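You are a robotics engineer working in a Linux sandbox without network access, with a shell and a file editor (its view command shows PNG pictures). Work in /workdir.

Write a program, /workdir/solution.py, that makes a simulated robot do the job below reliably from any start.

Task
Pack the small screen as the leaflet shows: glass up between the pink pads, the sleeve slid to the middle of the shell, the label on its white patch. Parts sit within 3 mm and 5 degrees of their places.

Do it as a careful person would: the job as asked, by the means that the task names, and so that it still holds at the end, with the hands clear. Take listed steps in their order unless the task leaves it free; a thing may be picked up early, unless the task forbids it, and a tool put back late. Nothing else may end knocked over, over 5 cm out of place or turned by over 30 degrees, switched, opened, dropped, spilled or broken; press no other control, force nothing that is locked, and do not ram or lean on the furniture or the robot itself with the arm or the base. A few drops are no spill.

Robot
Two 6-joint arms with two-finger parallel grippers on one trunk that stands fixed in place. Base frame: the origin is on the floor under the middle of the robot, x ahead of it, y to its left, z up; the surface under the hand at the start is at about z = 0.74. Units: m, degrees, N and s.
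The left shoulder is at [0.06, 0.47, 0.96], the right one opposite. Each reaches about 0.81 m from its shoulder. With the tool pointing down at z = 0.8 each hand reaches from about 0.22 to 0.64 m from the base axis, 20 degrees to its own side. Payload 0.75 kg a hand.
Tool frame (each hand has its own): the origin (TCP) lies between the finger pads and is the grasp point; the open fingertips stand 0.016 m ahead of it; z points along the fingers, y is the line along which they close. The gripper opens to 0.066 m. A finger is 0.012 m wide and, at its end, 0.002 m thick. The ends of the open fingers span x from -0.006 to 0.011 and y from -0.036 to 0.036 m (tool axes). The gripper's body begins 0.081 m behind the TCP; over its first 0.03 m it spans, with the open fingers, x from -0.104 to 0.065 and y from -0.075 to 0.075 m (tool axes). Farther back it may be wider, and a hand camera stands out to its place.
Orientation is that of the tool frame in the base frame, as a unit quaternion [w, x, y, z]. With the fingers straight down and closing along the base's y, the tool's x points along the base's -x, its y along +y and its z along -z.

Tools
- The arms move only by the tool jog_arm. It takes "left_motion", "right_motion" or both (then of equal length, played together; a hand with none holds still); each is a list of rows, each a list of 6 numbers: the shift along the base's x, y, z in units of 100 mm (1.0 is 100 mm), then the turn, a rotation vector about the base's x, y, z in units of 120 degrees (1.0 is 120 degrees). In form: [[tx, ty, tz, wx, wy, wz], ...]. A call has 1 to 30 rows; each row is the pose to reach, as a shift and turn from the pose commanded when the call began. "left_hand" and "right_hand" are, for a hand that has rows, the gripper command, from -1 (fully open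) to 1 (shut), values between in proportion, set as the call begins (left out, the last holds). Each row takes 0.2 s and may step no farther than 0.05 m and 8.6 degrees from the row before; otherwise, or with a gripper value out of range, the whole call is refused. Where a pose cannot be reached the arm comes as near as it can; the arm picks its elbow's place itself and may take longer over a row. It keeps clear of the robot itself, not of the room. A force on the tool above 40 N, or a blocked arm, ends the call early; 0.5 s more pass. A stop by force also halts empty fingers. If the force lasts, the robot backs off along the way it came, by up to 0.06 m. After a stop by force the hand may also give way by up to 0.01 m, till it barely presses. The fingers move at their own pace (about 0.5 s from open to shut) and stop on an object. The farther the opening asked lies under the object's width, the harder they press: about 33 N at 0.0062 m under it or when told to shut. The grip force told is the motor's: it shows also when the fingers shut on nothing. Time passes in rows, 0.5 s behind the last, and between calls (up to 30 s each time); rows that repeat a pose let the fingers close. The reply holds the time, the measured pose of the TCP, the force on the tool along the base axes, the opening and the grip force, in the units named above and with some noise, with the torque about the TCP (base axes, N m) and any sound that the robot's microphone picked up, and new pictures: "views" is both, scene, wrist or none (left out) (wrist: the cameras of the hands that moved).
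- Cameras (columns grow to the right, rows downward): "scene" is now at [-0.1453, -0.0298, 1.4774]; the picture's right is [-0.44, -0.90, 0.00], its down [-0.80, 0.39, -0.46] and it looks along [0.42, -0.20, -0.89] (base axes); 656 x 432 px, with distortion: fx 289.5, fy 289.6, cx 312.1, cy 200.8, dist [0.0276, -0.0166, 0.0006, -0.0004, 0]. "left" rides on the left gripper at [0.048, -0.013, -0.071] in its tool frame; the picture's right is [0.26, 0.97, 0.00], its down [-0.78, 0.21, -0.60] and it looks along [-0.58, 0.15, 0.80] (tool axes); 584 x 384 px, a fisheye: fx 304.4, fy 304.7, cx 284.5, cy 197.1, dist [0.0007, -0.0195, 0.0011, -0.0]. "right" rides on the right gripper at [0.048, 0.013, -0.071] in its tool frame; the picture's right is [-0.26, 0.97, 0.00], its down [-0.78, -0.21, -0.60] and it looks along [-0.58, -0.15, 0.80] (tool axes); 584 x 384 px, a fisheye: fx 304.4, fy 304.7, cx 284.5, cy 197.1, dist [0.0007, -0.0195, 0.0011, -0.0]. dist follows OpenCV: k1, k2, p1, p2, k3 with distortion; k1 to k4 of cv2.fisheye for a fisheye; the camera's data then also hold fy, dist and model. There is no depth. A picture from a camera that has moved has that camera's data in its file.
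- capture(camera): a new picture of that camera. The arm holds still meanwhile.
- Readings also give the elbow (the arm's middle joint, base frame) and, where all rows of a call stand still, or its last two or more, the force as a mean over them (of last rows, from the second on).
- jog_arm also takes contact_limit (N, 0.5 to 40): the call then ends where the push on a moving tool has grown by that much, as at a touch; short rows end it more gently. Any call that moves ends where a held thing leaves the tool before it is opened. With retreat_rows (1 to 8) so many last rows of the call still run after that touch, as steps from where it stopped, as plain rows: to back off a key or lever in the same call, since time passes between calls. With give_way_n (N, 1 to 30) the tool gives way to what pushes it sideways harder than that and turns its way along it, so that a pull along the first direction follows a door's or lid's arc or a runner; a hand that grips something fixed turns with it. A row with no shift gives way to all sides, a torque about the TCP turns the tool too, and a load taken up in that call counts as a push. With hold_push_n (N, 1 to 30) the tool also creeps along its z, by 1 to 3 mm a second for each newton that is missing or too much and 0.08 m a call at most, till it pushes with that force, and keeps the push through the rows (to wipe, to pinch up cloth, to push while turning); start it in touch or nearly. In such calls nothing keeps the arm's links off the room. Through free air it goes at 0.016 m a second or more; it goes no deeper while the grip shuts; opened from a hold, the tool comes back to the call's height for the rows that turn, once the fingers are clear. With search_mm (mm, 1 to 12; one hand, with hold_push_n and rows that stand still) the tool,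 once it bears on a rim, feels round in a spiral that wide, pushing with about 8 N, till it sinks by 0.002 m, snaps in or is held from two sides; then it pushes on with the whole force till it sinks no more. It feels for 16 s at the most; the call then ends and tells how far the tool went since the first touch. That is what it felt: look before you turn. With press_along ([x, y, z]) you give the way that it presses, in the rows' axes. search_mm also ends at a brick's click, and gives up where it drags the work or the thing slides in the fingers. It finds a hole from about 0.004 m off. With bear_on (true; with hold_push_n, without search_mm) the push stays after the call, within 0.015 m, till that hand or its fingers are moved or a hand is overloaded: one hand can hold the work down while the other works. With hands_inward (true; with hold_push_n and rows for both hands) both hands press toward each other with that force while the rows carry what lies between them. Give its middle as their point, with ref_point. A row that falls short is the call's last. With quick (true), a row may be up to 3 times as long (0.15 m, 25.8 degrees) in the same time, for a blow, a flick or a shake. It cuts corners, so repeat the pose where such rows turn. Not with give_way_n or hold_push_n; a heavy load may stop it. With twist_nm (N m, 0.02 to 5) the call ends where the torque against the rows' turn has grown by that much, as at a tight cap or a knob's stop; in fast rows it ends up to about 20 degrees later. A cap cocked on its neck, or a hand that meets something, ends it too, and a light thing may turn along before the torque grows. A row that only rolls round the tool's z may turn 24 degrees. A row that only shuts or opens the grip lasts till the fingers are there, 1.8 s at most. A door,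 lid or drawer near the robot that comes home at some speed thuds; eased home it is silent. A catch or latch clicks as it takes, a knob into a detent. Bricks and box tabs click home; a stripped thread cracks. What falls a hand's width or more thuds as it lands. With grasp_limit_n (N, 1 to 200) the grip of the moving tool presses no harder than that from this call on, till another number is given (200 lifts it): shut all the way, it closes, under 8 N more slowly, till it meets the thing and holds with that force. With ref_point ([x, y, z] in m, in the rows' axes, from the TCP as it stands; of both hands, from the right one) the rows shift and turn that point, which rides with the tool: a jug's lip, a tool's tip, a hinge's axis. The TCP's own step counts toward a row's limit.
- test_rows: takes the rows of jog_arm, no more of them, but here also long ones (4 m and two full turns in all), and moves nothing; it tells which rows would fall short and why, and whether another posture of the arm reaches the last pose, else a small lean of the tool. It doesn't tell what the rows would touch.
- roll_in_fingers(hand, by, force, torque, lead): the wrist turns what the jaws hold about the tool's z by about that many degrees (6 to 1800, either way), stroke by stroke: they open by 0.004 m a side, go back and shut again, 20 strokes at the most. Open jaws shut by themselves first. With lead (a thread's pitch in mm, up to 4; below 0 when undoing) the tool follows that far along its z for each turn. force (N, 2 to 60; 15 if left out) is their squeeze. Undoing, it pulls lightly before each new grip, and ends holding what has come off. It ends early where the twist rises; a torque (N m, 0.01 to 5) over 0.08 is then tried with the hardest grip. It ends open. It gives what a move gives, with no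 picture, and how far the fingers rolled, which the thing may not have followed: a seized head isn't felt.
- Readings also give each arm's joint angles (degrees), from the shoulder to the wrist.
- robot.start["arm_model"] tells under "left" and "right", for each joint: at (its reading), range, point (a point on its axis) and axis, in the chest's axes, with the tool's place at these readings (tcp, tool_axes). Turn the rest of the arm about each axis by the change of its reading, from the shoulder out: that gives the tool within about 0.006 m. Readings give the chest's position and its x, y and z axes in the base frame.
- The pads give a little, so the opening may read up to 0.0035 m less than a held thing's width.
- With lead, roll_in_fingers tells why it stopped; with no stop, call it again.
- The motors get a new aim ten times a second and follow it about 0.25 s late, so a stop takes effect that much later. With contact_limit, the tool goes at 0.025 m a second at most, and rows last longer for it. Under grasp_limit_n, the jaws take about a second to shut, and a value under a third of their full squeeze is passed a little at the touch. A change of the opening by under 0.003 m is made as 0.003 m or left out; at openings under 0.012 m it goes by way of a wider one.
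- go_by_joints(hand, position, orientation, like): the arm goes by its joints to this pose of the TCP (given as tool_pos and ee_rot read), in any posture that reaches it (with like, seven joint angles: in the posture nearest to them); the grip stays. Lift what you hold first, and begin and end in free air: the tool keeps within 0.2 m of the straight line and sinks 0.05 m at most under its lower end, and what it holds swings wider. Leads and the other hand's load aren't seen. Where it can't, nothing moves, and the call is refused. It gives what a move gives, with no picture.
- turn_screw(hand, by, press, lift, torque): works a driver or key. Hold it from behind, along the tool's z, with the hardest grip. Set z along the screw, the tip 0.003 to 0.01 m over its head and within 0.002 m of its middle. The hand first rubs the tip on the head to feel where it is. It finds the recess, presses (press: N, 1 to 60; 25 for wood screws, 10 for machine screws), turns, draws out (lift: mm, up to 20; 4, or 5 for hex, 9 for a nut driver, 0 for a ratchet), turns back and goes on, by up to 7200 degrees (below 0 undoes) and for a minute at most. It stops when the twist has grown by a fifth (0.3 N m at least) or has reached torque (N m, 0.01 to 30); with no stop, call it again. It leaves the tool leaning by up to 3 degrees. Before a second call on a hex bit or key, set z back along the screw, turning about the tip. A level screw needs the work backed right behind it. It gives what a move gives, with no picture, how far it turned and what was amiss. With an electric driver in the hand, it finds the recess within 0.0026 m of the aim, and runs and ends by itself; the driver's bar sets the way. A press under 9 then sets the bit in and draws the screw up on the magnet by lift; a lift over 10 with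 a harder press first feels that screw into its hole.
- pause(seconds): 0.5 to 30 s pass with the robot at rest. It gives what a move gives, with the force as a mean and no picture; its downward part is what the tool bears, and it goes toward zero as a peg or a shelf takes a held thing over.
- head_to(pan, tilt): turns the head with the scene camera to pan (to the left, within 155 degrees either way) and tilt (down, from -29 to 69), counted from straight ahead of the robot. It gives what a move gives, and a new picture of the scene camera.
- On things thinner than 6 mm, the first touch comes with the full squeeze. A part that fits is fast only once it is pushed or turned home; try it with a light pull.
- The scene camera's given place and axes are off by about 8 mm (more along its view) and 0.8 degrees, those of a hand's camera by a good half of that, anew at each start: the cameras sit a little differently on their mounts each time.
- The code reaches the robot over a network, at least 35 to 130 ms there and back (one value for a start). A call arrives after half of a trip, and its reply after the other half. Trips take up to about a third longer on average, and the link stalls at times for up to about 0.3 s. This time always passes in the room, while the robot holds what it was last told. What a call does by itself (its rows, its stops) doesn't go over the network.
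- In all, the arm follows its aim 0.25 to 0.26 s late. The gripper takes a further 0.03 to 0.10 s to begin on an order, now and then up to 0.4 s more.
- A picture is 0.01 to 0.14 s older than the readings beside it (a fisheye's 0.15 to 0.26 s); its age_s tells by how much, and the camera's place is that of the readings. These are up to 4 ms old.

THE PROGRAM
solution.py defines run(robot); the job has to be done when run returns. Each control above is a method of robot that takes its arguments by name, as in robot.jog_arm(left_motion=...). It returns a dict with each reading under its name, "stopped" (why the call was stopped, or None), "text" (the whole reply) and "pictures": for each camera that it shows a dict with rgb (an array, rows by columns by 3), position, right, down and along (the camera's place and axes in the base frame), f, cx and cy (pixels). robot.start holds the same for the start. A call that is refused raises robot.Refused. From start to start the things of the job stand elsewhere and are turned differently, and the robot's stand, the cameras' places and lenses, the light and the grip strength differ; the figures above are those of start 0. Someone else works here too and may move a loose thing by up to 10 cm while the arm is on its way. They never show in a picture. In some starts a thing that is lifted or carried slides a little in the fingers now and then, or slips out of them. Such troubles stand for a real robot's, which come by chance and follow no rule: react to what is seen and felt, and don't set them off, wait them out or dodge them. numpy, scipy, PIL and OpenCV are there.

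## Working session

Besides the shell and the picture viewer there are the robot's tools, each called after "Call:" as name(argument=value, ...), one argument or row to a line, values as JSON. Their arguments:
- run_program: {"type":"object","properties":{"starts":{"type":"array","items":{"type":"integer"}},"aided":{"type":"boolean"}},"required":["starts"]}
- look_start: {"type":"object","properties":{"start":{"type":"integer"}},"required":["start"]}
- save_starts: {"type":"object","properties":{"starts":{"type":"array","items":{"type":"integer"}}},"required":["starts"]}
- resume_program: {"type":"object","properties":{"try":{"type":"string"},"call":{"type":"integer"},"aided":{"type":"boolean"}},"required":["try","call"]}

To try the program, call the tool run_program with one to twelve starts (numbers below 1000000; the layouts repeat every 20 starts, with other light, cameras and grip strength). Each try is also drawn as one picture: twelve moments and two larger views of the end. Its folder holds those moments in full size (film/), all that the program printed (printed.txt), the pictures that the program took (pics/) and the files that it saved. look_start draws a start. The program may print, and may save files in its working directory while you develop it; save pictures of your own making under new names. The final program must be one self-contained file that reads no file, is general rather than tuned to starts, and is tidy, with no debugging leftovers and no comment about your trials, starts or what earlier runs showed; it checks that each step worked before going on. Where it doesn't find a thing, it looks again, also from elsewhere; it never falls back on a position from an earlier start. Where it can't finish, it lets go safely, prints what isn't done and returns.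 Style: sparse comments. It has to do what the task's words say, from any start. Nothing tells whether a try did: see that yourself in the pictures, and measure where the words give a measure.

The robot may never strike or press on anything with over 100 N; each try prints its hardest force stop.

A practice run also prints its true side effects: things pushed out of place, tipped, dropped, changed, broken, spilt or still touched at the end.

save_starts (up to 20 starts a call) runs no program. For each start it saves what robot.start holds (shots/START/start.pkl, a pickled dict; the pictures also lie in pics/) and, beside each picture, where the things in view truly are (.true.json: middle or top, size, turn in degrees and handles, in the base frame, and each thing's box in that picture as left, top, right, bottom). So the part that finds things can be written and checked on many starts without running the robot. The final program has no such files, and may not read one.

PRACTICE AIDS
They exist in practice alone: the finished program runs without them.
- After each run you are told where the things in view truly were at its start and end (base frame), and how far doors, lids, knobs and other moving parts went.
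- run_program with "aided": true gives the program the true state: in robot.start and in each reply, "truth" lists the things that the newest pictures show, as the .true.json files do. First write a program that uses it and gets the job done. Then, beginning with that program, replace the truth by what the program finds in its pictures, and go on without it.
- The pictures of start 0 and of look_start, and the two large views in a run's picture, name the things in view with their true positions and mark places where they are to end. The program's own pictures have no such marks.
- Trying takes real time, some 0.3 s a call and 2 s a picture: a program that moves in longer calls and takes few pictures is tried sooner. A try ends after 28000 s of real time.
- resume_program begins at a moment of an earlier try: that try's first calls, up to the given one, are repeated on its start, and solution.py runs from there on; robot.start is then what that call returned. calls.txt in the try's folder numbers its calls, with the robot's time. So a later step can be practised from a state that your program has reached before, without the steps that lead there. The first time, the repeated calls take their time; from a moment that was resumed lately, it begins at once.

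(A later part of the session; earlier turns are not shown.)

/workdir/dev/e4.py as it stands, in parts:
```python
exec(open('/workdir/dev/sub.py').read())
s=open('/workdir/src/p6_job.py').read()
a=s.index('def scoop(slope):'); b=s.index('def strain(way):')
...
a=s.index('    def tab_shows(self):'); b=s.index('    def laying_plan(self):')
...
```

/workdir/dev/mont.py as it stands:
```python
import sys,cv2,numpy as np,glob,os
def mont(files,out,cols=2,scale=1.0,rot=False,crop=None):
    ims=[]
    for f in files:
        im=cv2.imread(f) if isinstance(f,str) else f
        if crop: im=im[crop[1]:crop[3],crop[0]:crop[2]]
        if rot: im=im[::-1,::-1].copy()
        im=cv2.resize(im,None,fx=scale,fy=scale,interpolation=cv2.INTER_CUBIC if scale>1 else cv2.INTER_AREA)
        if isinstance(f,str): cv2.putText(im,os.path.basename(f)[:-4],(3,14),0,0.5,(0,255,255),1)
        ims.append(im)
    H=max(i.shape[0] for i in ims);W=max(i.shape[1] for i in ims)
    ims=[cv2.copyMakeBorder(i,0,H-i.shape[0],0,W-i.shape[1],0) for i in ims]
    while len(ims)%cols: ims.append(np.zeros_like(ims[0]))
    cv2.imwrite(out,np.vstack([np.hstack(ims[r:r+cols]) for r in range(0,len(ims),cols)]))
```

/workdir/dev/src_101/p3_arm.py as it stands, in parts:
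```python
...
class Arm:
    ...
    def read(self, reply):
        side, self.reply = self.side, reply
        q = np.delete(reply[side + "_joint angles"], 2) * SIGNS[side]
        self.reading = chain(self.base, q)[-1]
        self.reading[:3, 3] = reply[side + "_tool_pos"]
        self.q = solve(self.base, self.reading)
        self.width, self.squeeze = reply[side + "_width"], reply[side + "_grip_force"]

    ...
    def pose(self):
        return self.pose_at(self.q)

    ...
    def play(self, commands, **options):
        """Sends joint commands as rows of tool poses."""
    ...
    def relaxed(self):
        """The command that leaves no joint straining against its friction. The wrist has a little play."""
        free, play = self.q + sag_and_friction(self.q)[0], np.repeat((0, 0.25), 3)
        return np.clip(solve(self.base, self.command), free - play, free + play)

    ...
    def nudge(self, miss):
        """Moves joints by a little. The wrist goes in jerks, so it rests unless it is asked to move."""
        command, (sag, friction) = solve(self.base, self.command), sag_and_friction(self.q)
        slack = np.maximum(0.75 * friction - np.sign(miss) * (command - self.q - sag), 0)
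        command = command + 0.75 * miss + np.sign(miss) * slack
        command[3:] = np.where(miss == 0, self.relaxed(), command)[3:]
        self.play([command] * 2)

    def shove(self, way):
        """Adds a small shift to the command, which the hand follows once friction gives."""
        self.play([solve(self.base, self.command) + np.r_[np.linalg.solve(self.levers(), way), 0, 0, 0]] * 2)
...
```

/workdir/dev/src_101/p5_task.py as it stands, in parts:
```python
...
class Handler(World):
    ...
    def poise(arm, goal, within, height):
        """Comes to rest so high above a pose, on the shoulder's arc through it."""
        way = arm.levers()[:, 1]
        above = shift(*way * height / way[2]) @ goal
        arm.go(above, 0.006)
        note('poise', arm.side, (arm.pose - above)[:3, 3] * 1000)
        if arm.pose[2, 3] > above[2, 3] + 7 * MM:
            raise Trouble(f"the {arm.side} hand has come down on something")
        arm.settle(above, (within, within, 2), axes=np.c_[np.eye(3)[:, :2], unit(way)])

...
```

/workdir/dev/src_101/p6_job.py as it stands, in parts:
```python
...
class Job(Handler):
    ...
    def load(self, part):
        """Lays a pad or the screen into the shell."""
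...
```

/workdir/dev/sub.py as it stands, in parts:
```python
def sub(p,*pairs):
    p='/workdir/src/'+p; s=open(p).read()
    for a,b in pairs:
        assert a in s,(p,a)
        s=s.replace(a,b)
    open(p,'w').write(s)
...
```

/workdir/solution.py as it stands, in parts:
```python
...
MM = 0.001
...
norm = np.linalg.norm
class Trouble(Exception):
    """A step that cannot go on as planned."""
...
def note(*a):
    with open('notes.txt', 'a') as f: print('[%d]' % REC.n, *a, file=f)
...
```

View /workdir/v/a.png

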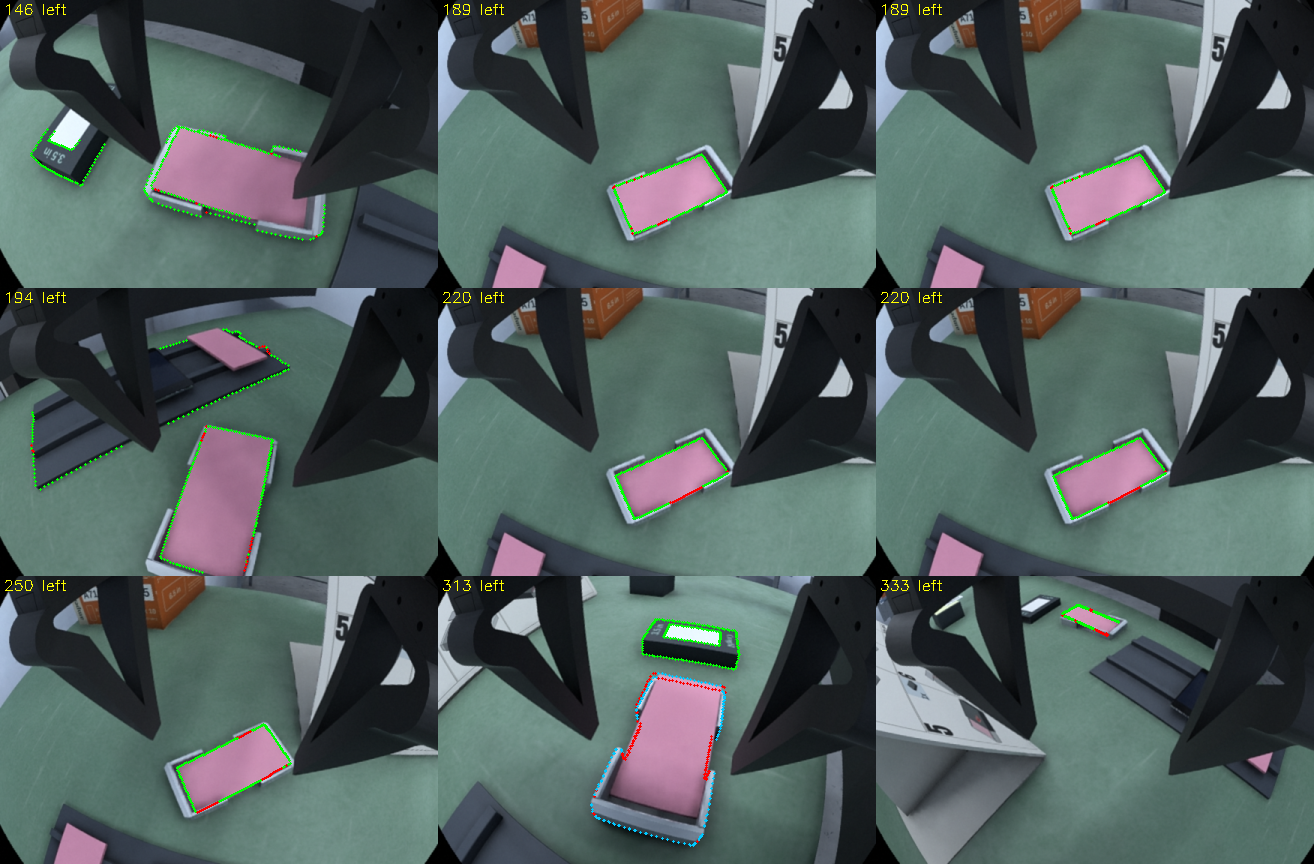

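```bash
cd /workdir/src; python - <<'E'
exec(open('/workdir/dev/sub.py').read())
sub('p5_task.py',
('''        note('poise', arm.side, (arm.pose - above)[:3, 3] * 1000)
        if arm.pose[2, 3] > above[2, 3] + 7 * MM:
            raise Trouble(f"the {arm.side} hand has come down on something")
''',''))
sub('p3_arm.py',
('''        command[3:] = np.where(miss == 0, self.relaxed(), command)[3:]
        self.play([command] * 2)
''','''        command[3:] = np.where(miss == 0, self.relaxed(), command)[3:]
        self.play([command] * 2)
        if norm(self.reply[self.side + "_ft_force"]) > 20:
            raise Trouble(f"the {self.side} hand has run into something")
'''))
E
cd ..; ./final.sh; echo; grep -n "note\b\|#dev\|traceback\|pickle\|open(\|truth\|sv(\|print(" solution.py; sed -n 1,198p solution.py
```

```text
2025 solution.py

1991:                print(f"Trying again, since {trouble}.")
2022:            print(f"Stopped: {trouble}. Not done: {', '.join(steps)}.")
"""Packs the small screen: pad, screen and pad into the shell, the sleeve over it, the label on top.

Parts are located by fitting their outlines to the hand cameras' pictures. The same fits calibrate
the arms' joint offsets, and the fingers in view calibrate the cameras' mounts.
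"""
import collections
import contextlib
import functools
import itertools

import cv2
import numpy as np
from scipy.optimize import linprog
from scipy.spatial import ConvexHull
from scipy.spatial.transform import Rotation

MM = 0.001
DEG = np.pi / 180
TABLE_Z = 0.74
inv = np.linalg.inv
norm = np.linalg.norm


class Trouble(Exception):
    """A step that cannot go on as planned."""


# ---------------------------------------------------------------- geometry

def shift(x=0.0, y=0.0, z=0.0):
    T = np.eye(4)
    T[:3, 3] = x, y, z
    return T


def turn(axis, degrees):
    c, s = np.cos(degrees * DEG), np.sin(degrees * DEG)
    i, j = {"x": (1, 2), "y": (2, 0), "z": (0, 1)}[axis]
    T = np.eye(4)
    T[i, i], T[i, j], T[j, i], T[j, j] = c, -s, s, c
    return T


HALF_TURN = turn("z", 180)


def flat(x, y, yaw, z=TABLE_Z):
    return shift(x, y, z) @ turn("z", yaw)


def yaw_of(T):
    return np.arctan2(T[1, 0], T[0, 0]) / DEG


def tilt_of(T):
    return np.arccos(np.clip(T[2, 2], -1, 1)) / DEG


def from_twist(x):
    T = shift(*x[:3])
    T[:3, :3] = cv2.Rodrigues(np.array(x[3:], float))[0]
    return T


def to_twist(T):
    return np.r_[T[:3, 3], Rotation.from_matrix(T[:3, :3]).as_rotvec()]


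def carry(T, points):
    return np.asarray(points) @ T[:3, :3].T + T[:3, 3]


def unit(v):
    return v / (norm(v, axis=-1, keepdims=True) + 1e-12)


def slopes(f, size, step=1e-6):
    """Value and Jacobian of f at zero."""
    value = f(np.zeros(size))
    return value, np.array([(f(step * d) - value) / step for d in np.eye(size)]).T


def box(x0, x1, y0, y1, z0, z1):
    return np.array(list(itertools.product((x0, x1), (y0, y1), (z0, z1))), float)


def rounded(half_x, half_y, radius, z0, z1):
    cut = radius * 0.6
    return np.vstack([box(-half_x, half_x, cut - half_y, half_y - cut, z0, z1),
                      box(cut - half_x, half_x - cut, -half_y, half_y, z0, z1)])


class Body:
    """Convex pieces (corners in mm, each with a colour) and points along their edges."""

    def __init__(self, pieces, gap=3):
        self.planes, points, tangents = [], [], []
        self.colours = np.array([colour for _, colour in pieces] + [GROUND])
        self.corners = np.vstack([corners for corners, _ in pieces]) * MM
        for corners, _ in pieces:
            hull = ConvexHull(corners)
            planes = np.unique(hull.equations.round(6), axis=0)
            self.planes.append(planes * [1, 1, 1, MM])
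            touch = np.abs(corners @ planes[:, :3].T + planes[:, 3]) < 0.01
            for i, j in itertools.combinations(hull.vertices, 2):
                edge = corners[j] - corners[i]
                if (touch[i] & touch[j]).sum() > 1 and norm(edge) > 4.5:
                    n = int(np.ceil(norm(edge) / gap))
                    points += [corners[i] + edge * (k + 0.5) / n for k in range(n)]
                    tangents += [unit(edge)] * n
        self.points, self.tangents = np.array(points) * MM, np.array(tangents)

    def cast(self, T, rays):
        """Depth and colour where the rays of a camera meet the body, which it sees at T."""
        eye, rays = inv(T)[:3, 3], rays @ T[:3, :3]
        depths = []
        for planes in self.planes:
            rate = rays @ planes[:, :3].T + 1e-12
            t = -(planes[:, :3] @ eye + planes[:, 3]) / rate
            enter, leave = np.where(rate < 0, t, 0).max(1), np.where(rate > 0, t, FAR).min(1)
            depths.append(np.where(enter < leave, enter, FAR + 1))
        depths = np.array(depths + [np.full(len(rays), FAR)])
        return depths.min(0), self.colours[depths.argmin(0)]

    def distance(self, T, points):
        """A lower bound of the distance of the points from the body at T."""
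        local = carry(inv(T), points)
        return np.min([(local @ p[:, :3].T + p[:, 3]).max(-1) for p in self.planes], axis=0)


# ---------------------------------------------------------------- the things, each with its origin under its middle

FAR = 9.0
GROUND, GREY, PINK, DARK, BLACK, NAVY, LINER, WHITE, FILLING = range(9)
FLOOR, PAD_H, SCREEN_H, SHELL_H, SLEEVE_H, BLOCK_H = np.array([2, 4, 3.6, 14, 17.2, 45.2]) * MM
SHELL_HALF, SLEEVE_HALF, LABEL_HALF, LABEL_FREE = np.array([56.8, 48, 25, 36]) * MM


def shell_body(level):
    """The shell, filled up to a level."""
    pieces = [(box(-16.9, 16.9, -24.3, 24.3, 0, 1.7), GREY)]
    if level > FLOOR:
        pieces.append((box(-49.9, 49.9, -25.3, 25.3, 1.6, level / MM), FILLING))
    nose = np.vstack([box(49.8, 52.6, -28.13, 28.13, 0, 14), box(56.85, 56.85, -25.7, 25.7, 4, 11.7)[:4]])
    for end in (1, -1):
        pieces += [(nose * [end, 1, 1], GREY), (box(16.9, 49.8, -25.2, 25.2, 0, 1.7) * [end, 1, 1], GREY)]
        pieces += [(box(16.9, 49.8, 25.2, 28.13, 0, 14) * [end, side, 1], GREY) for side in (1, -1)]
    return Body(pieces)


def pad_body(width):
    return Body([(box(-49, 49, -width / MM / 2, width / MM / 2, 2.2, 3), PINK)], gap=2)


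def sleeve_body(width):
    scale = [1, width / MM / 59.7, 1]
    return Body([(box(-48, 48, -29.85, 29.85, 0, 17) * scale, DARK),
                 (box(-28.9, 28.9, -18.1, 18.1, 16, 17.02) * scale, WHITE)])


SHELL, SLEEVE = shell_body(FLOOR), sleeve_body(0.0597)
# The pads' and the screen's edges are rounded, so their outlines lie a little below their tops.
PAD = pad_body(0.049)
SCREEN = Body([(rounded(49, 24.4, 5, 1.5, 2.6), BLACK), (box(-37.25, 37.25, -24.42, 24.42, 2.28, 2.62), NAVY)], gap=2)
# No finger gets under a thin part.
BULKS = dict.fromkeys((PAD, SCREEN), Body([(box(-49, 49, -24.5, 24.5, -20, 3.6), DARK)]))
SQUEEZED = {PAD: pad_body, SLEEVE: sleeve_body}
REST = Body([(box(-65.2, 65.2, -145, 145, 0, 3.5), DARK)]
            + [(box(x - 3.5, x + 3.5, -139.5, 139.5, 3.5, 14), DARK) for x in (-27, 27)], gap=5)
BLOCK = Body([(np.vstack([rounded(34.7, 34.7, 2.8, 1.6, 43), box(-32, 32, -32, 32, 0, 45)]), DARK),
              (box(-33, 32.8, -30, 30, 44, 45.1), LINER), (box(-52, -2, -13, 13, 45.05, 45.3), WHITE)])
# The label's origin is where it is pinched.
LABEL = Body([(box(-14, 36, -13, 13, -0.1, 0.1), GREY)], gap=1.5)
LEAFLET = Body([(np.vstack([box(0, 200, -215, 215, 0, 1), box(135, 160, -215, 215, 268, 269)]), WHITE)], gap=50)
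TRUNK = Body([(box(-300, 165, -630, 630, 755, 835), DARK)]
             + [(box(-30, 135, y - 75, y + 75, 835, 915), DARK) for y in (-470, 470)], gap=500)

TIP = shift(3.5 * MM, 0, 15.7 * MM)
OPEN = 0.066


@functools.lru_cache(None)
def hand_body(opening):
    """The gripper about its fingertips, for an opening in mm."""
    tip = np.vstack([box(-2, 9, 0, 2, 16, 16)[::2], box(-24, 24, 0, 22, -42, -42)[::2]])
    pieces = [piece + [0, opening / 2, 0] for piece in (tip, box(-25, 30, 0, 26, -78, -36))]
    pieces += [piece * [1, -1, 1] for piece in pieces]
    pieces += [box(-23, 23, -76, 76, -102, -76), box(-36, 28, -32, 32, -225, -100),
               box(-110, -36, -25, 25, -132, -93), box(22, 65, -27, 27, -90, -62)]
    return Body([(piece - TIP[:3, 3] / MM, DARK) for piece in pieces], gap=14)


@functools.lru_cache(None)
def finger_shade(opening):
    """What the fingers may hide from their own camera."""
    tip = np.vstack([box(-3, 10, -0.7, 3, 17, 17)[::2], box(-27, 28, 0, 30, -50, -50)[::2], [[20, 23, -30]]])
    pieces = [piece + [0, opening / 2, 0] for piece in (tip, box(-20, 30, 0, 42, -80, -32))]
    return Body([(piece * [1, side, 1], DARK) for piece in pieces for side in (1, -1)], gap=100)
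```

```bash
cd /workdir; cp solution.py dev/final_103.py; rm -rf dev/src_103; cp -r src dev/src_103; md5sum solution.py
```

```text
c16e85adc646c8dac2b05b6d1d10cbd2  solution.py
```

Call:
run_program(
  starts=[200,201,202,203,204,205,206,207,208,209,210,211],
)

```text
start 200: the program ran to its end; ended at 946 s after 632 calls; force stops 0; side effects: none; picture: runs/103_start200/film.png
truly, at the start (base frame, m): moulded screen shell middle [0.388, -0.142, 0.747], turned -178.0 degrees; foam pad middle [0.439, 0.03, 0.756], turned 17.0 degrees; small phone screen middle [0.41, 0.121, 0.756], turned 17.0 degrees; foam pad middle [0.382, 0.211, 0.756], turned 17.0 degrees; card sleeve middle [0.432, -0.275, 0.749], turned -21.0 degrees; sleeve label middle [0.295, -0.397, 0.785], turned 20.0 degrees; ribbed pad rest middle [0.41, 0.121, 0.747], turned -73.0 degrees; label block middle [0.32, -0.388, 0.762], turned -70.0 degrees; sleeve leaflet middle [0.68, -0.005, 0.873], turned -80.0 degrees
truly, at the end (base frame, m): moulded screen shell middle [0.352, -0.111, 0.748], turned 116.0 degrees; foam pad middle [0.352, -0.11, 0.752], turned -64.0 degrees; card sleeve middle [0.353, -0.112, 0.749], turned 116.0 degrees; sleeve label middle [0.353, -0.112, 0.757], turned 116.0 degrees; label block middle [0.352, -0.376, 0.762], turned -70.0 degrees; ribbed pad rest middle [0.41, 0.121, 0.747], turned -73.0 degrees
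Trying again, since the right arm was stopped: stopped in row 5 (right hand): the held thing left the tool; the commanded pose is now the measured one.

start 201: the program ran to its end; ended at 962 s after 598 calls; force stops 0; side effects: none; picture: runs/103_start201/film.png
truly, at the start (base frame, m): moulded screen shell middle [0.25, -0.128, 0.747], turned 9.0 degrees; foam pad middle [0.385, 0.027, 0.756], turned 21.0 degrees; small phone screen middle [0.351, 0.116, 0.756], turned 21.0 degrees; foam pad middle [0.316, 0.204, 0.756], turned 21.0 degrees; card sleeve middle [0.394, -0.143, 0.749], turned 5.0 degrees; sleeve label middle [0.437, -0.359, 0.785], turned -2.0 degrees; label block middle [0.464, -0.36, 0.762], turned -92.0 degrees; ribbed pad rest middle [0.351, 0.116, 0.747], turned -69.0 degrees; sleeve leaflet middle [0.615, 0.01, 0.873], turned -92.0 degrees
truly, at the end (base frame, m): moulded screen shell middle [0.28, -0.152, 0.748], turned -70.0 degrees; foam pad middle [0.28, -0.152, 0.752], turned -70.0 degrees; card sleeve middle [0.28, -0.152, 0.749], turned -70.0 degrees; sleeve label middle [0.28, -0.152, 0.757], turned 111.0 degrees; label block middle [0.463, -0.36, 0.762], turned -92.0 degrees; ribbed pad rest middle [0.351, 0.116, 0.747], turned -69.0 degrees; sealed ampelvo carton middle [0.717, 0.435, 0.791], turned -93.0 degrees

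start 202: the program ran to its end; ended at 827 s after 508 calls; force stops 0; side effects: none; picture: runs/103_start202/film.png
truly, at the start (base frame, m): moulded screen shell middle [0.364, -0.063, 0.747], turned -175.0 degrees; foam pad middle [0.393, 0.128, 0.756], turned -22.0 degrees; small phone screen middle [0.427, 0.216, 0.756], turned -22.0 degrees; foam pad middle [0.462, 0.305, 0.756], turned -22.0 degrees; card sleeve middle [0.43, -0.239, 0.749], turned -26.0 degrees; sleeve label middle [0.416, -0.428, 0.785], turned 11.0 degrees; label block middle [0.442, -0.423, 0.762], turned -79.0 degrees; ribbed pad rest middle [0.427, 0.216, 0.747], turned -112.0 degrees; sleeve leaflet middle [0.689, -0.028, 0.873], turned -86.0 degrees
truly, at the end (base frame, m): moulded screen shell middle [0.349, -0.092, 0.748], turned 116.0 degrees; foam pad middle [0.348, -0.092, 0.752], turned -63.0 degrees; card sleeve middle [0.349, -0.093, 0.749], turned 116.0 degrees; sleeve label middle [0.35, -0.093, 0.757], turned 117.0 degrees; label block middle [0.442, -0.423, 0.762], turned -79.0 degrees; ribbed pad rest middle [0.427, 0.216, 0.747], turned -112.0 degrees

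start 203: the program ran to its end; ended at 840 s after 518 calls; force stops 0; side effects: none; picture: runs/103_start203/film.png
truly, at the start (base frame, m): moulded screen shell middle [0.489, 0.019, 0.747], turned -139.0 degrees; foam pad middle [0.376, 0.192, 0.756], turned -3.0 degrees; small phone screen middle [0.38, 0.287, 0.756], turned -3.0 degrees; foam pad middle [0.385, 0.382, 0.756], turned -3.0 degrees; card sleeve middle [0.377, -0.137, 0.749], turned 142.0 degrees; sleeve label middle [0.567, -0.329, 0.785], turned 8.0 degrees; ribbed pad rest middle [0.38, 0.287, 0.747], turned -93.0 degrees; sleeve leaflet middle [0.742, 0.087, 0.873], turned -70.0 degrees; label block middle [0.594, -0.326, 0.762], turned -82.0 degrees
truly, at the end (base frame, m): moulded screen shell middle [0.396, -0.088, 0.748], turned -59.0 degrees; foam pad middle [0.395, -0.088, 0.752], turned -59.0 degrees; card sleeve middle [0.396, -0.089, 0.749], turned -59.0 degrees; sleeve label middle [0.397, -0.089, 0.757], turned 120.0 degrees; ribbed pad rest middle [0.38, 0.287, 0.747], turned -93.0 degrees; label block middle [0.594, -0.326, 0.762], turned -82.0 degrees
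Trying again, since the sleeve is not where it was.

start 204: the program ran to its end; ended at 1001 s after 626 calls; force stops 0; side effects: none; picture: runs/103_start204/film.png
truly, at the start (base frame, m): moulded screen shell middle [0.437, -0.071, 0.747], turned -48.0 degrees; foam pad middle [0.436, 0.07, 0.756], turned 12.0 degrees; small phone screen middle [0.416, 0.162, 0.756], turned 12.0 degrees; foam pad middle [0.395, 0.255, 0.756], turned 12.0 degrees; card sleeve middle [0.284, -0.12, 0.749], turned -118.0 degrees; sleeve label middle [0.31, -0.373, 0.785], turned -10.0 degrees; label block middle [0.337, -0.378, 0.762], turned -100.0 degrees; ribbed pad rest middle [0.416, 0.162, 0.747], turned -78.0 degrees; sleeve leaflet middle [0.672, -0.158, 0.873], turned -77.0 degrees
truly, at the end (base frame, m): moulded screen shell middle [0.359, -0.067, 0.748], turned 119.0 degrees; foam pad middle [0.359, -0.067, 0.752], turned -61.0 degrees; card sleeve middle [0.359, -0.067, 0.749], turned 119.0 degrees; sleeve label middle [0.358, -0.066, 0.757], turned 118.0 degrees; label block middle [0.373, -0.383, 0.762], turned -99.0 degrees; ribbed pad rest middle [0.416, 0.162, 0.747], turned -78.0 degrees
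Trying again, since the sleeve is not where it was.

start 205: the program ran to its end; ended at 753 s after 488 calls; force stops 0; side effects: none; picture: runs/103_start205/film.png
truly, at the start (base frame, m): moulded screen shell middle [0.44, -0.029, 0.747], turned 22.0 degrees; foam pad middle [0.417, 0.123, 0.756], turned -1.0 degrees; small phone screen middle [0.419, 0.218, 0.756], turned -1.0 degrees; foam pad middle [0.421, 0.313, 0.756], turned -1.0 degrees; card sleeve middle [0.353, -0.157, 0.749], turned -28.0 degrees; sleeve label middle [0.396, -0.412, 0.785], turned 7.0 degrees; ribbed pad rest middle [0.419, 0.218, 0.747], turned -91.0 degrees; sleeve leaflet middle [0.666, 0.079, 0.873], turned -81.0 degrees; label block middle [0.423, -0.408, 0.762], turned -83.0 degrees
truly, at the end (base frame, m): moulded screen shell middle [0.372, -0.08, 0.748], turned -61.0 degrees; foam pad middle [0.371, -0.079, 0.752], turned -61.0 degrees; card sleeve middle [0.371, -0.08, 0.749], turned 119.0 degrees; sleeve label middle [0.372, -0.08, 0.757], turned 118.0 degrees; label block middle [0.423, -0.408, 0.762], turned -83.0 degrees; ribbed pad rest middle [0.419, 0.218, 0.747], turned -91.0 degrees

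start 206: the program ran to its end; ended at 983 s after 610 calls; force stops 0; side effects: none; picture: runs/103_start206/film.png
truly, at the start (base frame, m): moulded screen shell middle [0.348, -0.098, 0.747], turned 144.0 degrees; foam pad middle [0.326, 0.077, 0.756], turned -14.0 degrees; small phone screen middle [0.349, 0.17, 0.756], turned -14.0 degrees; foam pad middle [0.372, 0.262, 0.756], turned -14.0 degrees; card sleeve middle [0.454, -0.276, 0.749], turned -82.0 degrees; sleeve label middle [0.307, -0.394, 0.785], turned 1.0 degrees; label block middle [0.334, -0.393, 0.762], turned -89.0 degrees; ribbed pad rest middle [0.349, 0.17, 0.747], turned -104.0 degrees; sleeve leaflet middle [0.614, -0.058, 0.873], turned -92.0 degrees
truly, at the end (base frame, m): moulded screen shell middle [0.31, -0.05, 0.748], turned -53.0 degrees; foam pad middle [0.309, -0.05, 0.752], turned 127.0 degrees; card sleeve middle [0.31, -0.051, 0.749], turned 127.0 degrees; sleeve label middle [0.309, -0.051, 0.757], turned 125.0 degrees; label block middle [0.367, -0.392, 0.762], turned -89.0 degrees; ribbed pad rest middle [0.349, 0.17, 0.747], turned -104.0 degrees

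start 207: the program ran to its end; ended at 832 s after 483 calls; force stops 0; side effects: none; picture: runs/103_start207/film.png
truly, at the start (base frame, m): moulded screen shell middle [0.358, 0.054, 0.747], turned 158.0 degrees; foam pad middle [0.374, 0.223, 0.756], turned -4.0 degrees; small phone screen middle [0.381, 0.318, 0.756], turned -4.0 degrees; foam pad middle [0.388, 0.413, 0.756], turned -4.0 degrees; card sleeve middle [0.335, -0.091, 0.749], turned 146.0 degrees; sleeve label middle [0.463, -0.233, 0.785], turned 38.0 degrees; ribbed pad rest middle [0.381, 0.318, 0.747], turned -94.0 degrees; label block middle [0.484, -0.216, 0.762], turned -52.0 degrees; sleeve leaflet middle [0.593, 0.111, 0.873], turned -95.0 degrees; sealed ampelvo carton middle [0.767, 0.535, 0.791], turned -92.0 degrees
truly, at the end (base frame, m): moulded screen shell middle [0.334, -0.061, 0.748], turned -70.0 degrees; foam pad middle [0.334, -0.061, 0.752], turned 110.0 degrees; card sleeve middle [0.334, -0.06, 0.749], turned -70.0 degrees; sleeve label middle [0.333, -0.061, 0.757], turned 108.0 degrees; ribbed pad rest middle [0.381, 0.318, 0.747], turned -94.0 degrees; label block middle [0.484, -0.216, 0.762], turned -52.0 degrees

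start 208: the program ran to its end; ended at 1103 s after 603 calls; force stops 0; side effects: none; picture: runs/103_start208/film.png
truly, at the start (base frame, m): moulded screen shell middle [0.25, 0.096, 0.747], turned -78.0 degrees; foam pad middle [0.32, 0.265, 0.756], turned 27.0 degrees; small phone screen middle [0.277, 0.35, 0.756], turned 27.0 degrees; foam pad middle [0.234, 0.434, 0.756], turned 27.0 degrees; card sleeve middle [0.352, -0.092, 0.749], turned 32.0 degrees; sleeve label middle [0.446, -0.285, 0.785], turned 5.0 degrees; ribbed pad rest middle [0.277, 0.35, 0.747], turned -63.0 degrees; sleeve leaflet middle [0.596, 0.151, 0.873], turned -89.0 degrees; label block middle [0.473, -0.283, 0.762], turned -85.0 degrees; sealed ampelvo carton middle [0.717, 0.535, 0.791], turned -93.0 degrees
truly, at the end (base frame, m): moulded screen shell middle [0.261, 0.084, 0.768], turned -76.0 degrees; foam pad middle [0.32, 0.265, 0.756], turned 27.0 degrees; small phone screen middle [0.277, 0.35, 0.756], turned 27.0 degrees; foam pad middle [0.234, 0.434, 0.756], turned 27.0 degrees; card sleeve middle [0.352, -0.092, 0.749], turned 32.0 degrees; sleeve label middle [0.446, -0.285, 0.785], turned 5.0 degrees; ribbed pad rest middle [0.277, 0.35, 0.747], turned -63.0 degrees; label block middle [0.473, -0.283, 0.762], turned -85.0 degrees; sealed ampelvo carton middle [0.717, 0.535, 0.791], turned -93.0 degrees; sleeve leaflet middle [0.596, 0.151, 0.873], turned -89.0 degrees
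Trying again, since the shell is not where it was.
Trying again, since the left hand has run into something.
Trying again, since the left hand has run into something.
Trying again, since the left hand has run into something.
Trying again, since the left hand has run into something.
Trying again, since the left hand has run into something.
Trying again, since the left hand has run into something.
Trying again, since the left hand has run into something.
Trying again, since the left hand has run into something.
Trying again, since the left hand has run into something.
Trying again, since the shell is nowhere to be seen.
Trying again, since the shell is nowhere to be seen.
Trying again, since the shell is nowhere to be seen.
Trying again, since the shell is nowhere to be seen.
Stopped: the shell is nowhere to be seen. Not done: laying the first pad in, laying the screen in, laying the second pad in, sliding the sleeve on, bringing the label to its patch, laying the label down, pressing the label on, checking the sleeve, checking the label.

start 209: the program ran to its end; ended at 1258 s after 745 calls; force stops 0; side effects: none; picture: runs/103_start209/film.png
truly, at the start (base frame, m): moulded screen shell middle [0.453, -0.025, 0.747], turned -167.0 degrees; foam pad middle [0.508, 0.13, 0.756], turned -50.0 degrees; small phone screen middle [0.581, 0.192, 0.756], turned -50.0 degrees; foam pad middle [0.653, 0.253, 0.756], turned -50.0 degrees; card sleeve middle [0.325, -0.16, 0.749], turned -142.0 degrees; sleeve label middle [0.339, -0.321, 0.785], turned -11.0 degrees; ribbed pad rest middle [0.581, 0.192, 0.747], turned -140.0 degrees; label block middle [0.365, -0.327, 0.762], turned -101.0 degrees; sleeve leaflet middle [0.64, -0.161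, 0.873], turned -140.0 degrees
truly, at the end (base frame, m): moulded screen shell middle [0.324, 0.026, 0.748], turned 84.0 degrees; foam pad middle [0.324, 0.026, 0.752], turned -96.0 degrees; card sleeve middle [0.323, 0.025, 0.749], turned 83.0 degrees; sleeve label middle [0.324, 0.026, 0.757], turned 83.0 degrees; label block middle [0.365, -0.326, 0.762], turned -101.0 degrees; ribbed pad rest middle [0.581, 0.192, 0.747], turned -140.0 degrees
Trying again, since the second pad has slipped.
Trying again, since the hands have no room to slide the sleeve.

start 210: the program ran to its end; ended at 944 s after 626 calls; force stops 0; side effects: none; picture: runs/103_start210/film.png
truly, at the start (base frame, m): moulded screen shell middle [0.477, -0.067, 0.747], turned -166.0 degrees; foam pad middle [0.339, 0.114, 0.756], turned 3.0 degrees; small phone screen middle [0.334, 0.209, 0.756], turned 3.0 degrees; foam pad middle [0.329, 0.304, 0.756], turned 3.0 degrees; card sleeve middle [0.346, -0.222, 0.749], turned 70.0 degrees; sleeve label middle [0.412, -0.363, 0.785], turned -25.0 degrees; ribbed pad rest middle [0.334, 0.209, 0.747], turned -87.0 degrees; label block middle [0.436, -0.375, 0.762], turned -115.0 degrees; sleeve leaflet middle [0.715, 0.008, 0.873], turned -77.0 degrees
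truly, at the end (base frame, m): moulded screen shell middle [0.372, -0.14, 0.748], turned 118.0 degrees; foam pad middle [0.371, -0.14, 0.752], turned -62.0 degrees; card sleeve middle [0.372, -0.141, 0.749], turned -63.0 degrees; sleeve label middle [0.372, -0.141, 0.757], turned 117.0 degrees; label block middle [0.435, -0.374, 0.762], turned -115.0 degrees; ribbed pad rest middle [0.334, 0.209, 0.747], turned -87.0 degrees
Trying again, since the left arm was stopped: stopped in row 9 (left hand): the held thing left the tool; the commanded pose is now the measured one.

start 211: the program ran to its end; ended at 999 s after 633 calls; force stops 0; side effects: none; picture: runs/103_start211/film.png
truly, at the start (base frame, m): moulded screen shell middle [0.34, -0.211, 0.747], turned -145.0 degrees; foam pad middle [0.323, 0.018, 0.756], turned -14.0 degrees; small phone screen middle [0.347, 0.11, 0.756], turned -14.0 degrees; foam pad middle [0.37, 0.202, 0.756], turned -14.0 degrees; card sleeve middle [0.48, -0.356, 0.749], turned 124.0 degrees; sleeve label middle [0.331, -0.468, 0.785], turned -11.0 degrees; ribbed pad rest middle [0.347, 0.11, 0.747], turned -104.0 degrees; sleeve leaflet middle [0.586, -0.07, 0.873], turned -89.0 degrees; label block middle [0.357, -0.473, 0.762], turned -101.0 degrees
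truly, at the end (base frame, m): moulded screen shell middle [0.37, -0.141, 0.748], turned 118.0 degrees; foam pad middle [0.371, -0.142, 0.752], turned 118.0 degrees; card sleeve middle [0.37, -0.141, 0.749], turned -62.0 degrees; sleeve label middle [0.369, -0.14, 0.757], turned 117.0 degrees; label block middle [0.355, -0.473, 0.762], turned -101.0 degrees; ribbed pad rest middle [0.347, 0.11, 0.747], turned -104.0 degrees
Trying again, since the shell has moved.
```

View /workdir/runs/103_start208/film.png

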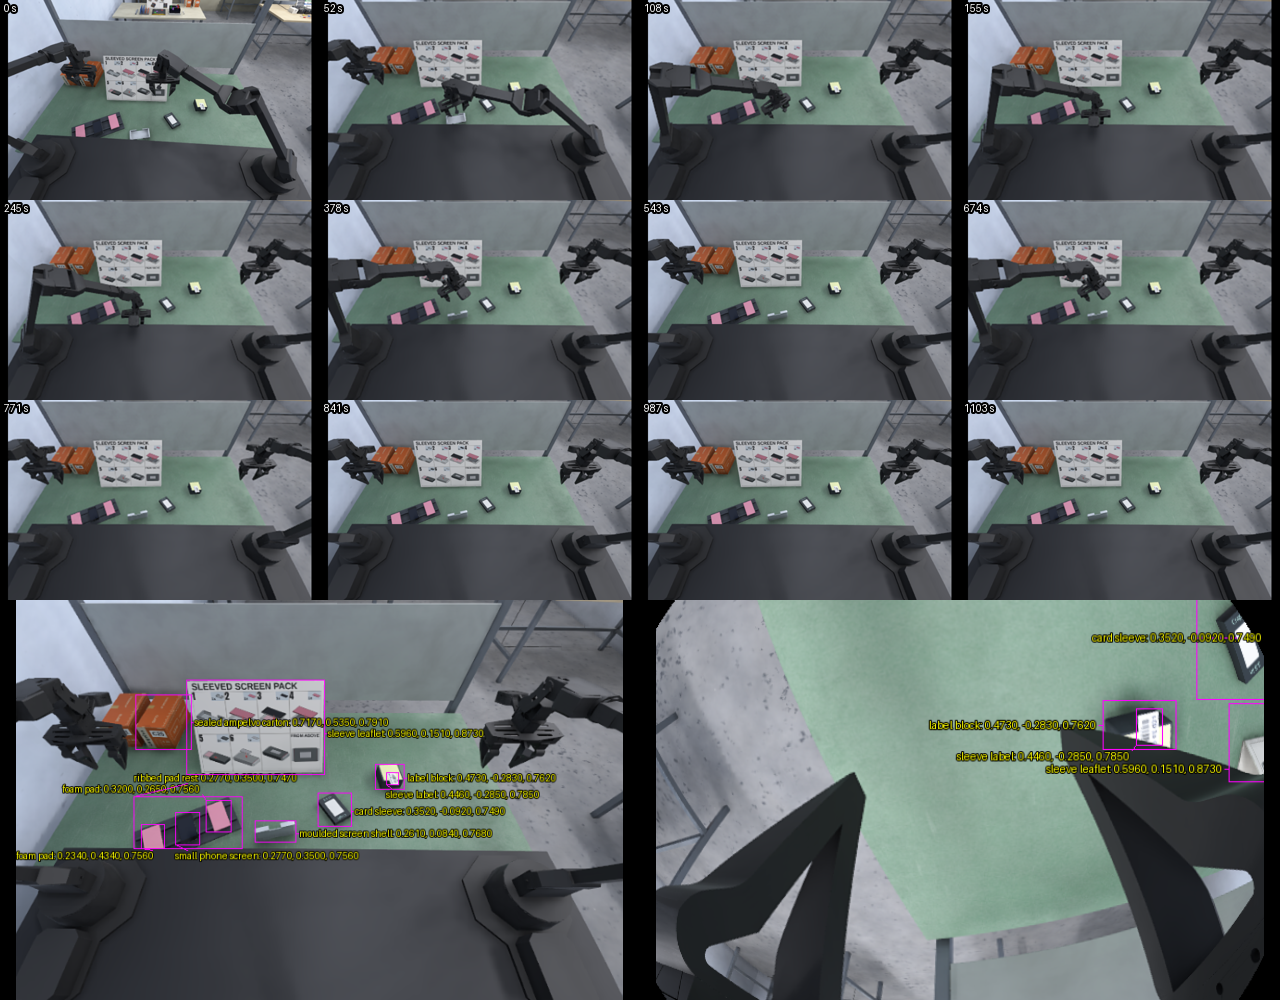

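```bash
cd /workdir/runs/103_start208; ls; ls pics | head -60 | tr '\n' ' '; sed -n 40,125p calls.txt | cut -c1-150
```

```text
calls.txt
film
film.png
pics
printed.txt
solution.py
000_left.json 000_left.png 000_right.json 000_right.png 000_scene.json 000_scene.png 007_left.json 007_left.png 010_left.json 010_left.png 013_left.json 013_left.png 019_right.json 019_right.png 023_right.json 023_right.png 026_right.json 026_right.png 027_scene.json 027_scene.png 031_left.json 031_left.png 040_right.json 040_right.png 045_right.json 045_right.png 049_right.json 049_right.png 054_left.json 054_left.png 059_left.json 059_left.png 066_right.json 066_right.png 071_left.json 071_left.png 076_left.json 076_left.png 084_left.json 084_left.png 087_left.json 087_left.png 108_left.json 108_left.png 112_left.json 112_left.png 130_left.json 130_left.png 133_left.json 133_left.png 150_left.json 150_left.png 153_left.json 153_left.png 165_left.json 165_left.png 169_left.json 169_left.png 187_left.json 187_left.png 40 61.0 s pause
41 61.1 s capture
42 64.6 s jog_arm
43 67.2 s jog_arm
44 68.3 s pause
45 68.3 s capture
46 73.5 s jog_arm
47 74.7 s jog_arm
48 75.7 s pause
49 75.7 s capture
50 80.6 s jog_arm
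51 81.7 s jog_arm
52 84.7 s jog_arm
53 85.7 s pause
54 85.8 s capture
55 88.9 s jog_arm
56 93.2 s jog_arm
57 94.2 s pause
58 94.2 s capture
59 99.5 s jog_arm
60 101.2 s jog_arm
61 102.3 s pause
62 102.3 s capture
63 107.7 s jog_arm
64 112.2 s jog_arm
65 116.8 s jog_arm
66 118.5 s jog_arm
67 119.5 s pause
68 119.6 s capture
69 121.8 s jog_arm
70 122.9 s pause
71 122.9 s capture
72 124.2 s jog_arm
73 127.4 s jog_arm
74 128.3 s jog_arm
75 129.3 s jog_arm
76 130.2 s jog_arm
77 131.2 s jog_arm
78 132.1 s jog_arm
79 133.0 s jog_arm
80 134.0 s jog_arm
81 134.9 s jog_arm
82 135.9 s jog_arm
83 136.8 s jog_arm
84 137.7 s jog_arm
85 139.9 s jog_arm
86 141.0 s jog_arm
87 143.2 s jog_arm
88 144.3 s pause
89 144.3 s capture
90 146.5 s jog_arm
91 147.5 s pause
92 147.6 s capture
93 148.8 s jog_arm
94 152.0 s jog_arm
95 152.9 s jog_arm
96 153.9 s jog_arm
97 154.8 s jog_arm
98 155.8 s jog_arm
99 156.7 s jog_arm
100 157.6 s jog_arm
101 158.6 s jog_arm
102 159.5 s jog_arm
103 160.5 s jog_arm
104 162.6 s jog_arm
105 163.7 s jog_arm
106 165.7 s jog_arm
107 166.8 s pause
108 166.8 s capture
109 169.1 s jog_arm
110 170.2 s pause
111 170.2 s capture
112 171.5 s jog_arm
113 174.6 s jog_arm
114 175.6 s jog_arm
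115 176.5 s jog_arm
116 177.5 s jog_arm
117 178.4 s jog_arm
118 179.3 s jog_arm
119 180.3 s jog_arm
120 181.2 s jog_arm
121 182.2 s jog_arm
122 184.3 s jog_arm
123 185.4 s jog_arm
124 187.4 s jog_arm
125 188.5 s pause
```

```bash
cd /workdir/runs/103_start208; ls pics/*.png | sed 's#pics/##;s#.png##' | tr '\n' ' ' | cut -c1-900; cd /workdir/dev; python - <<'E'
import cv2,glob,json,numpy as np
from mont import mont
fs=sorted(glob.glob('../runs/103_start208/pics/*_left.png'))
fs=[f for f in fs if int(f.split('/')[-1][:3])>=28][:16]
ims=[]
for f in fs:
    im=cv2.resize(cv2.imread(f),None,fx=.58,fy=.58,interpolation=cv2.INTER_AREA)[::-1,::-1].copy(); j=json.load(open(f[:-3]+'json'))
    cv2.putText(im,f.split('/')[-1][:3]+' '+str(np.round(np.array(j['position'])*1000).astype(int)),(3,14),0,0.5,(0,255,255),1); ims.append(im)
mont(ims,'/workdir/v/a.png',4)
E
```

```text
000_left 000_right 000_scene 007_left 010_left 013_left 019_right 023_right 026_right 027_scene 031_left 040_right 045_right 049_right 054_left 059_left 066_right 071_left 076_left 084_left 087_left 108_left 112_left 130_left 133_left 150_left 153_left 165_left 169_left 187_left 191_left 208_left 211_left 224_left 228_left 242_left 245_left 264_left 268_left 287_left 290_left 294_left 300_left 304_scene 305_scene 309_right 317_right 320_right 329_left 332_left 335_left 341_right 344_right 347_right 352_left 355_left 358_left 361_left 365_left 370_left 374_left 378_scene 379_scene 383_right 391_right 394_right 402_left 406_left 409_left 414_right 417_right 422_right 427_left 430_left 433_left 436_left 439_left 443_left 448_left 452_scene 453_scene 457_right 464_right 467_right 476_left 480_left 483_left 489_right 492_right 495_right 499_left 502_left 505_left 508_left 511_left 516_left 52
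```

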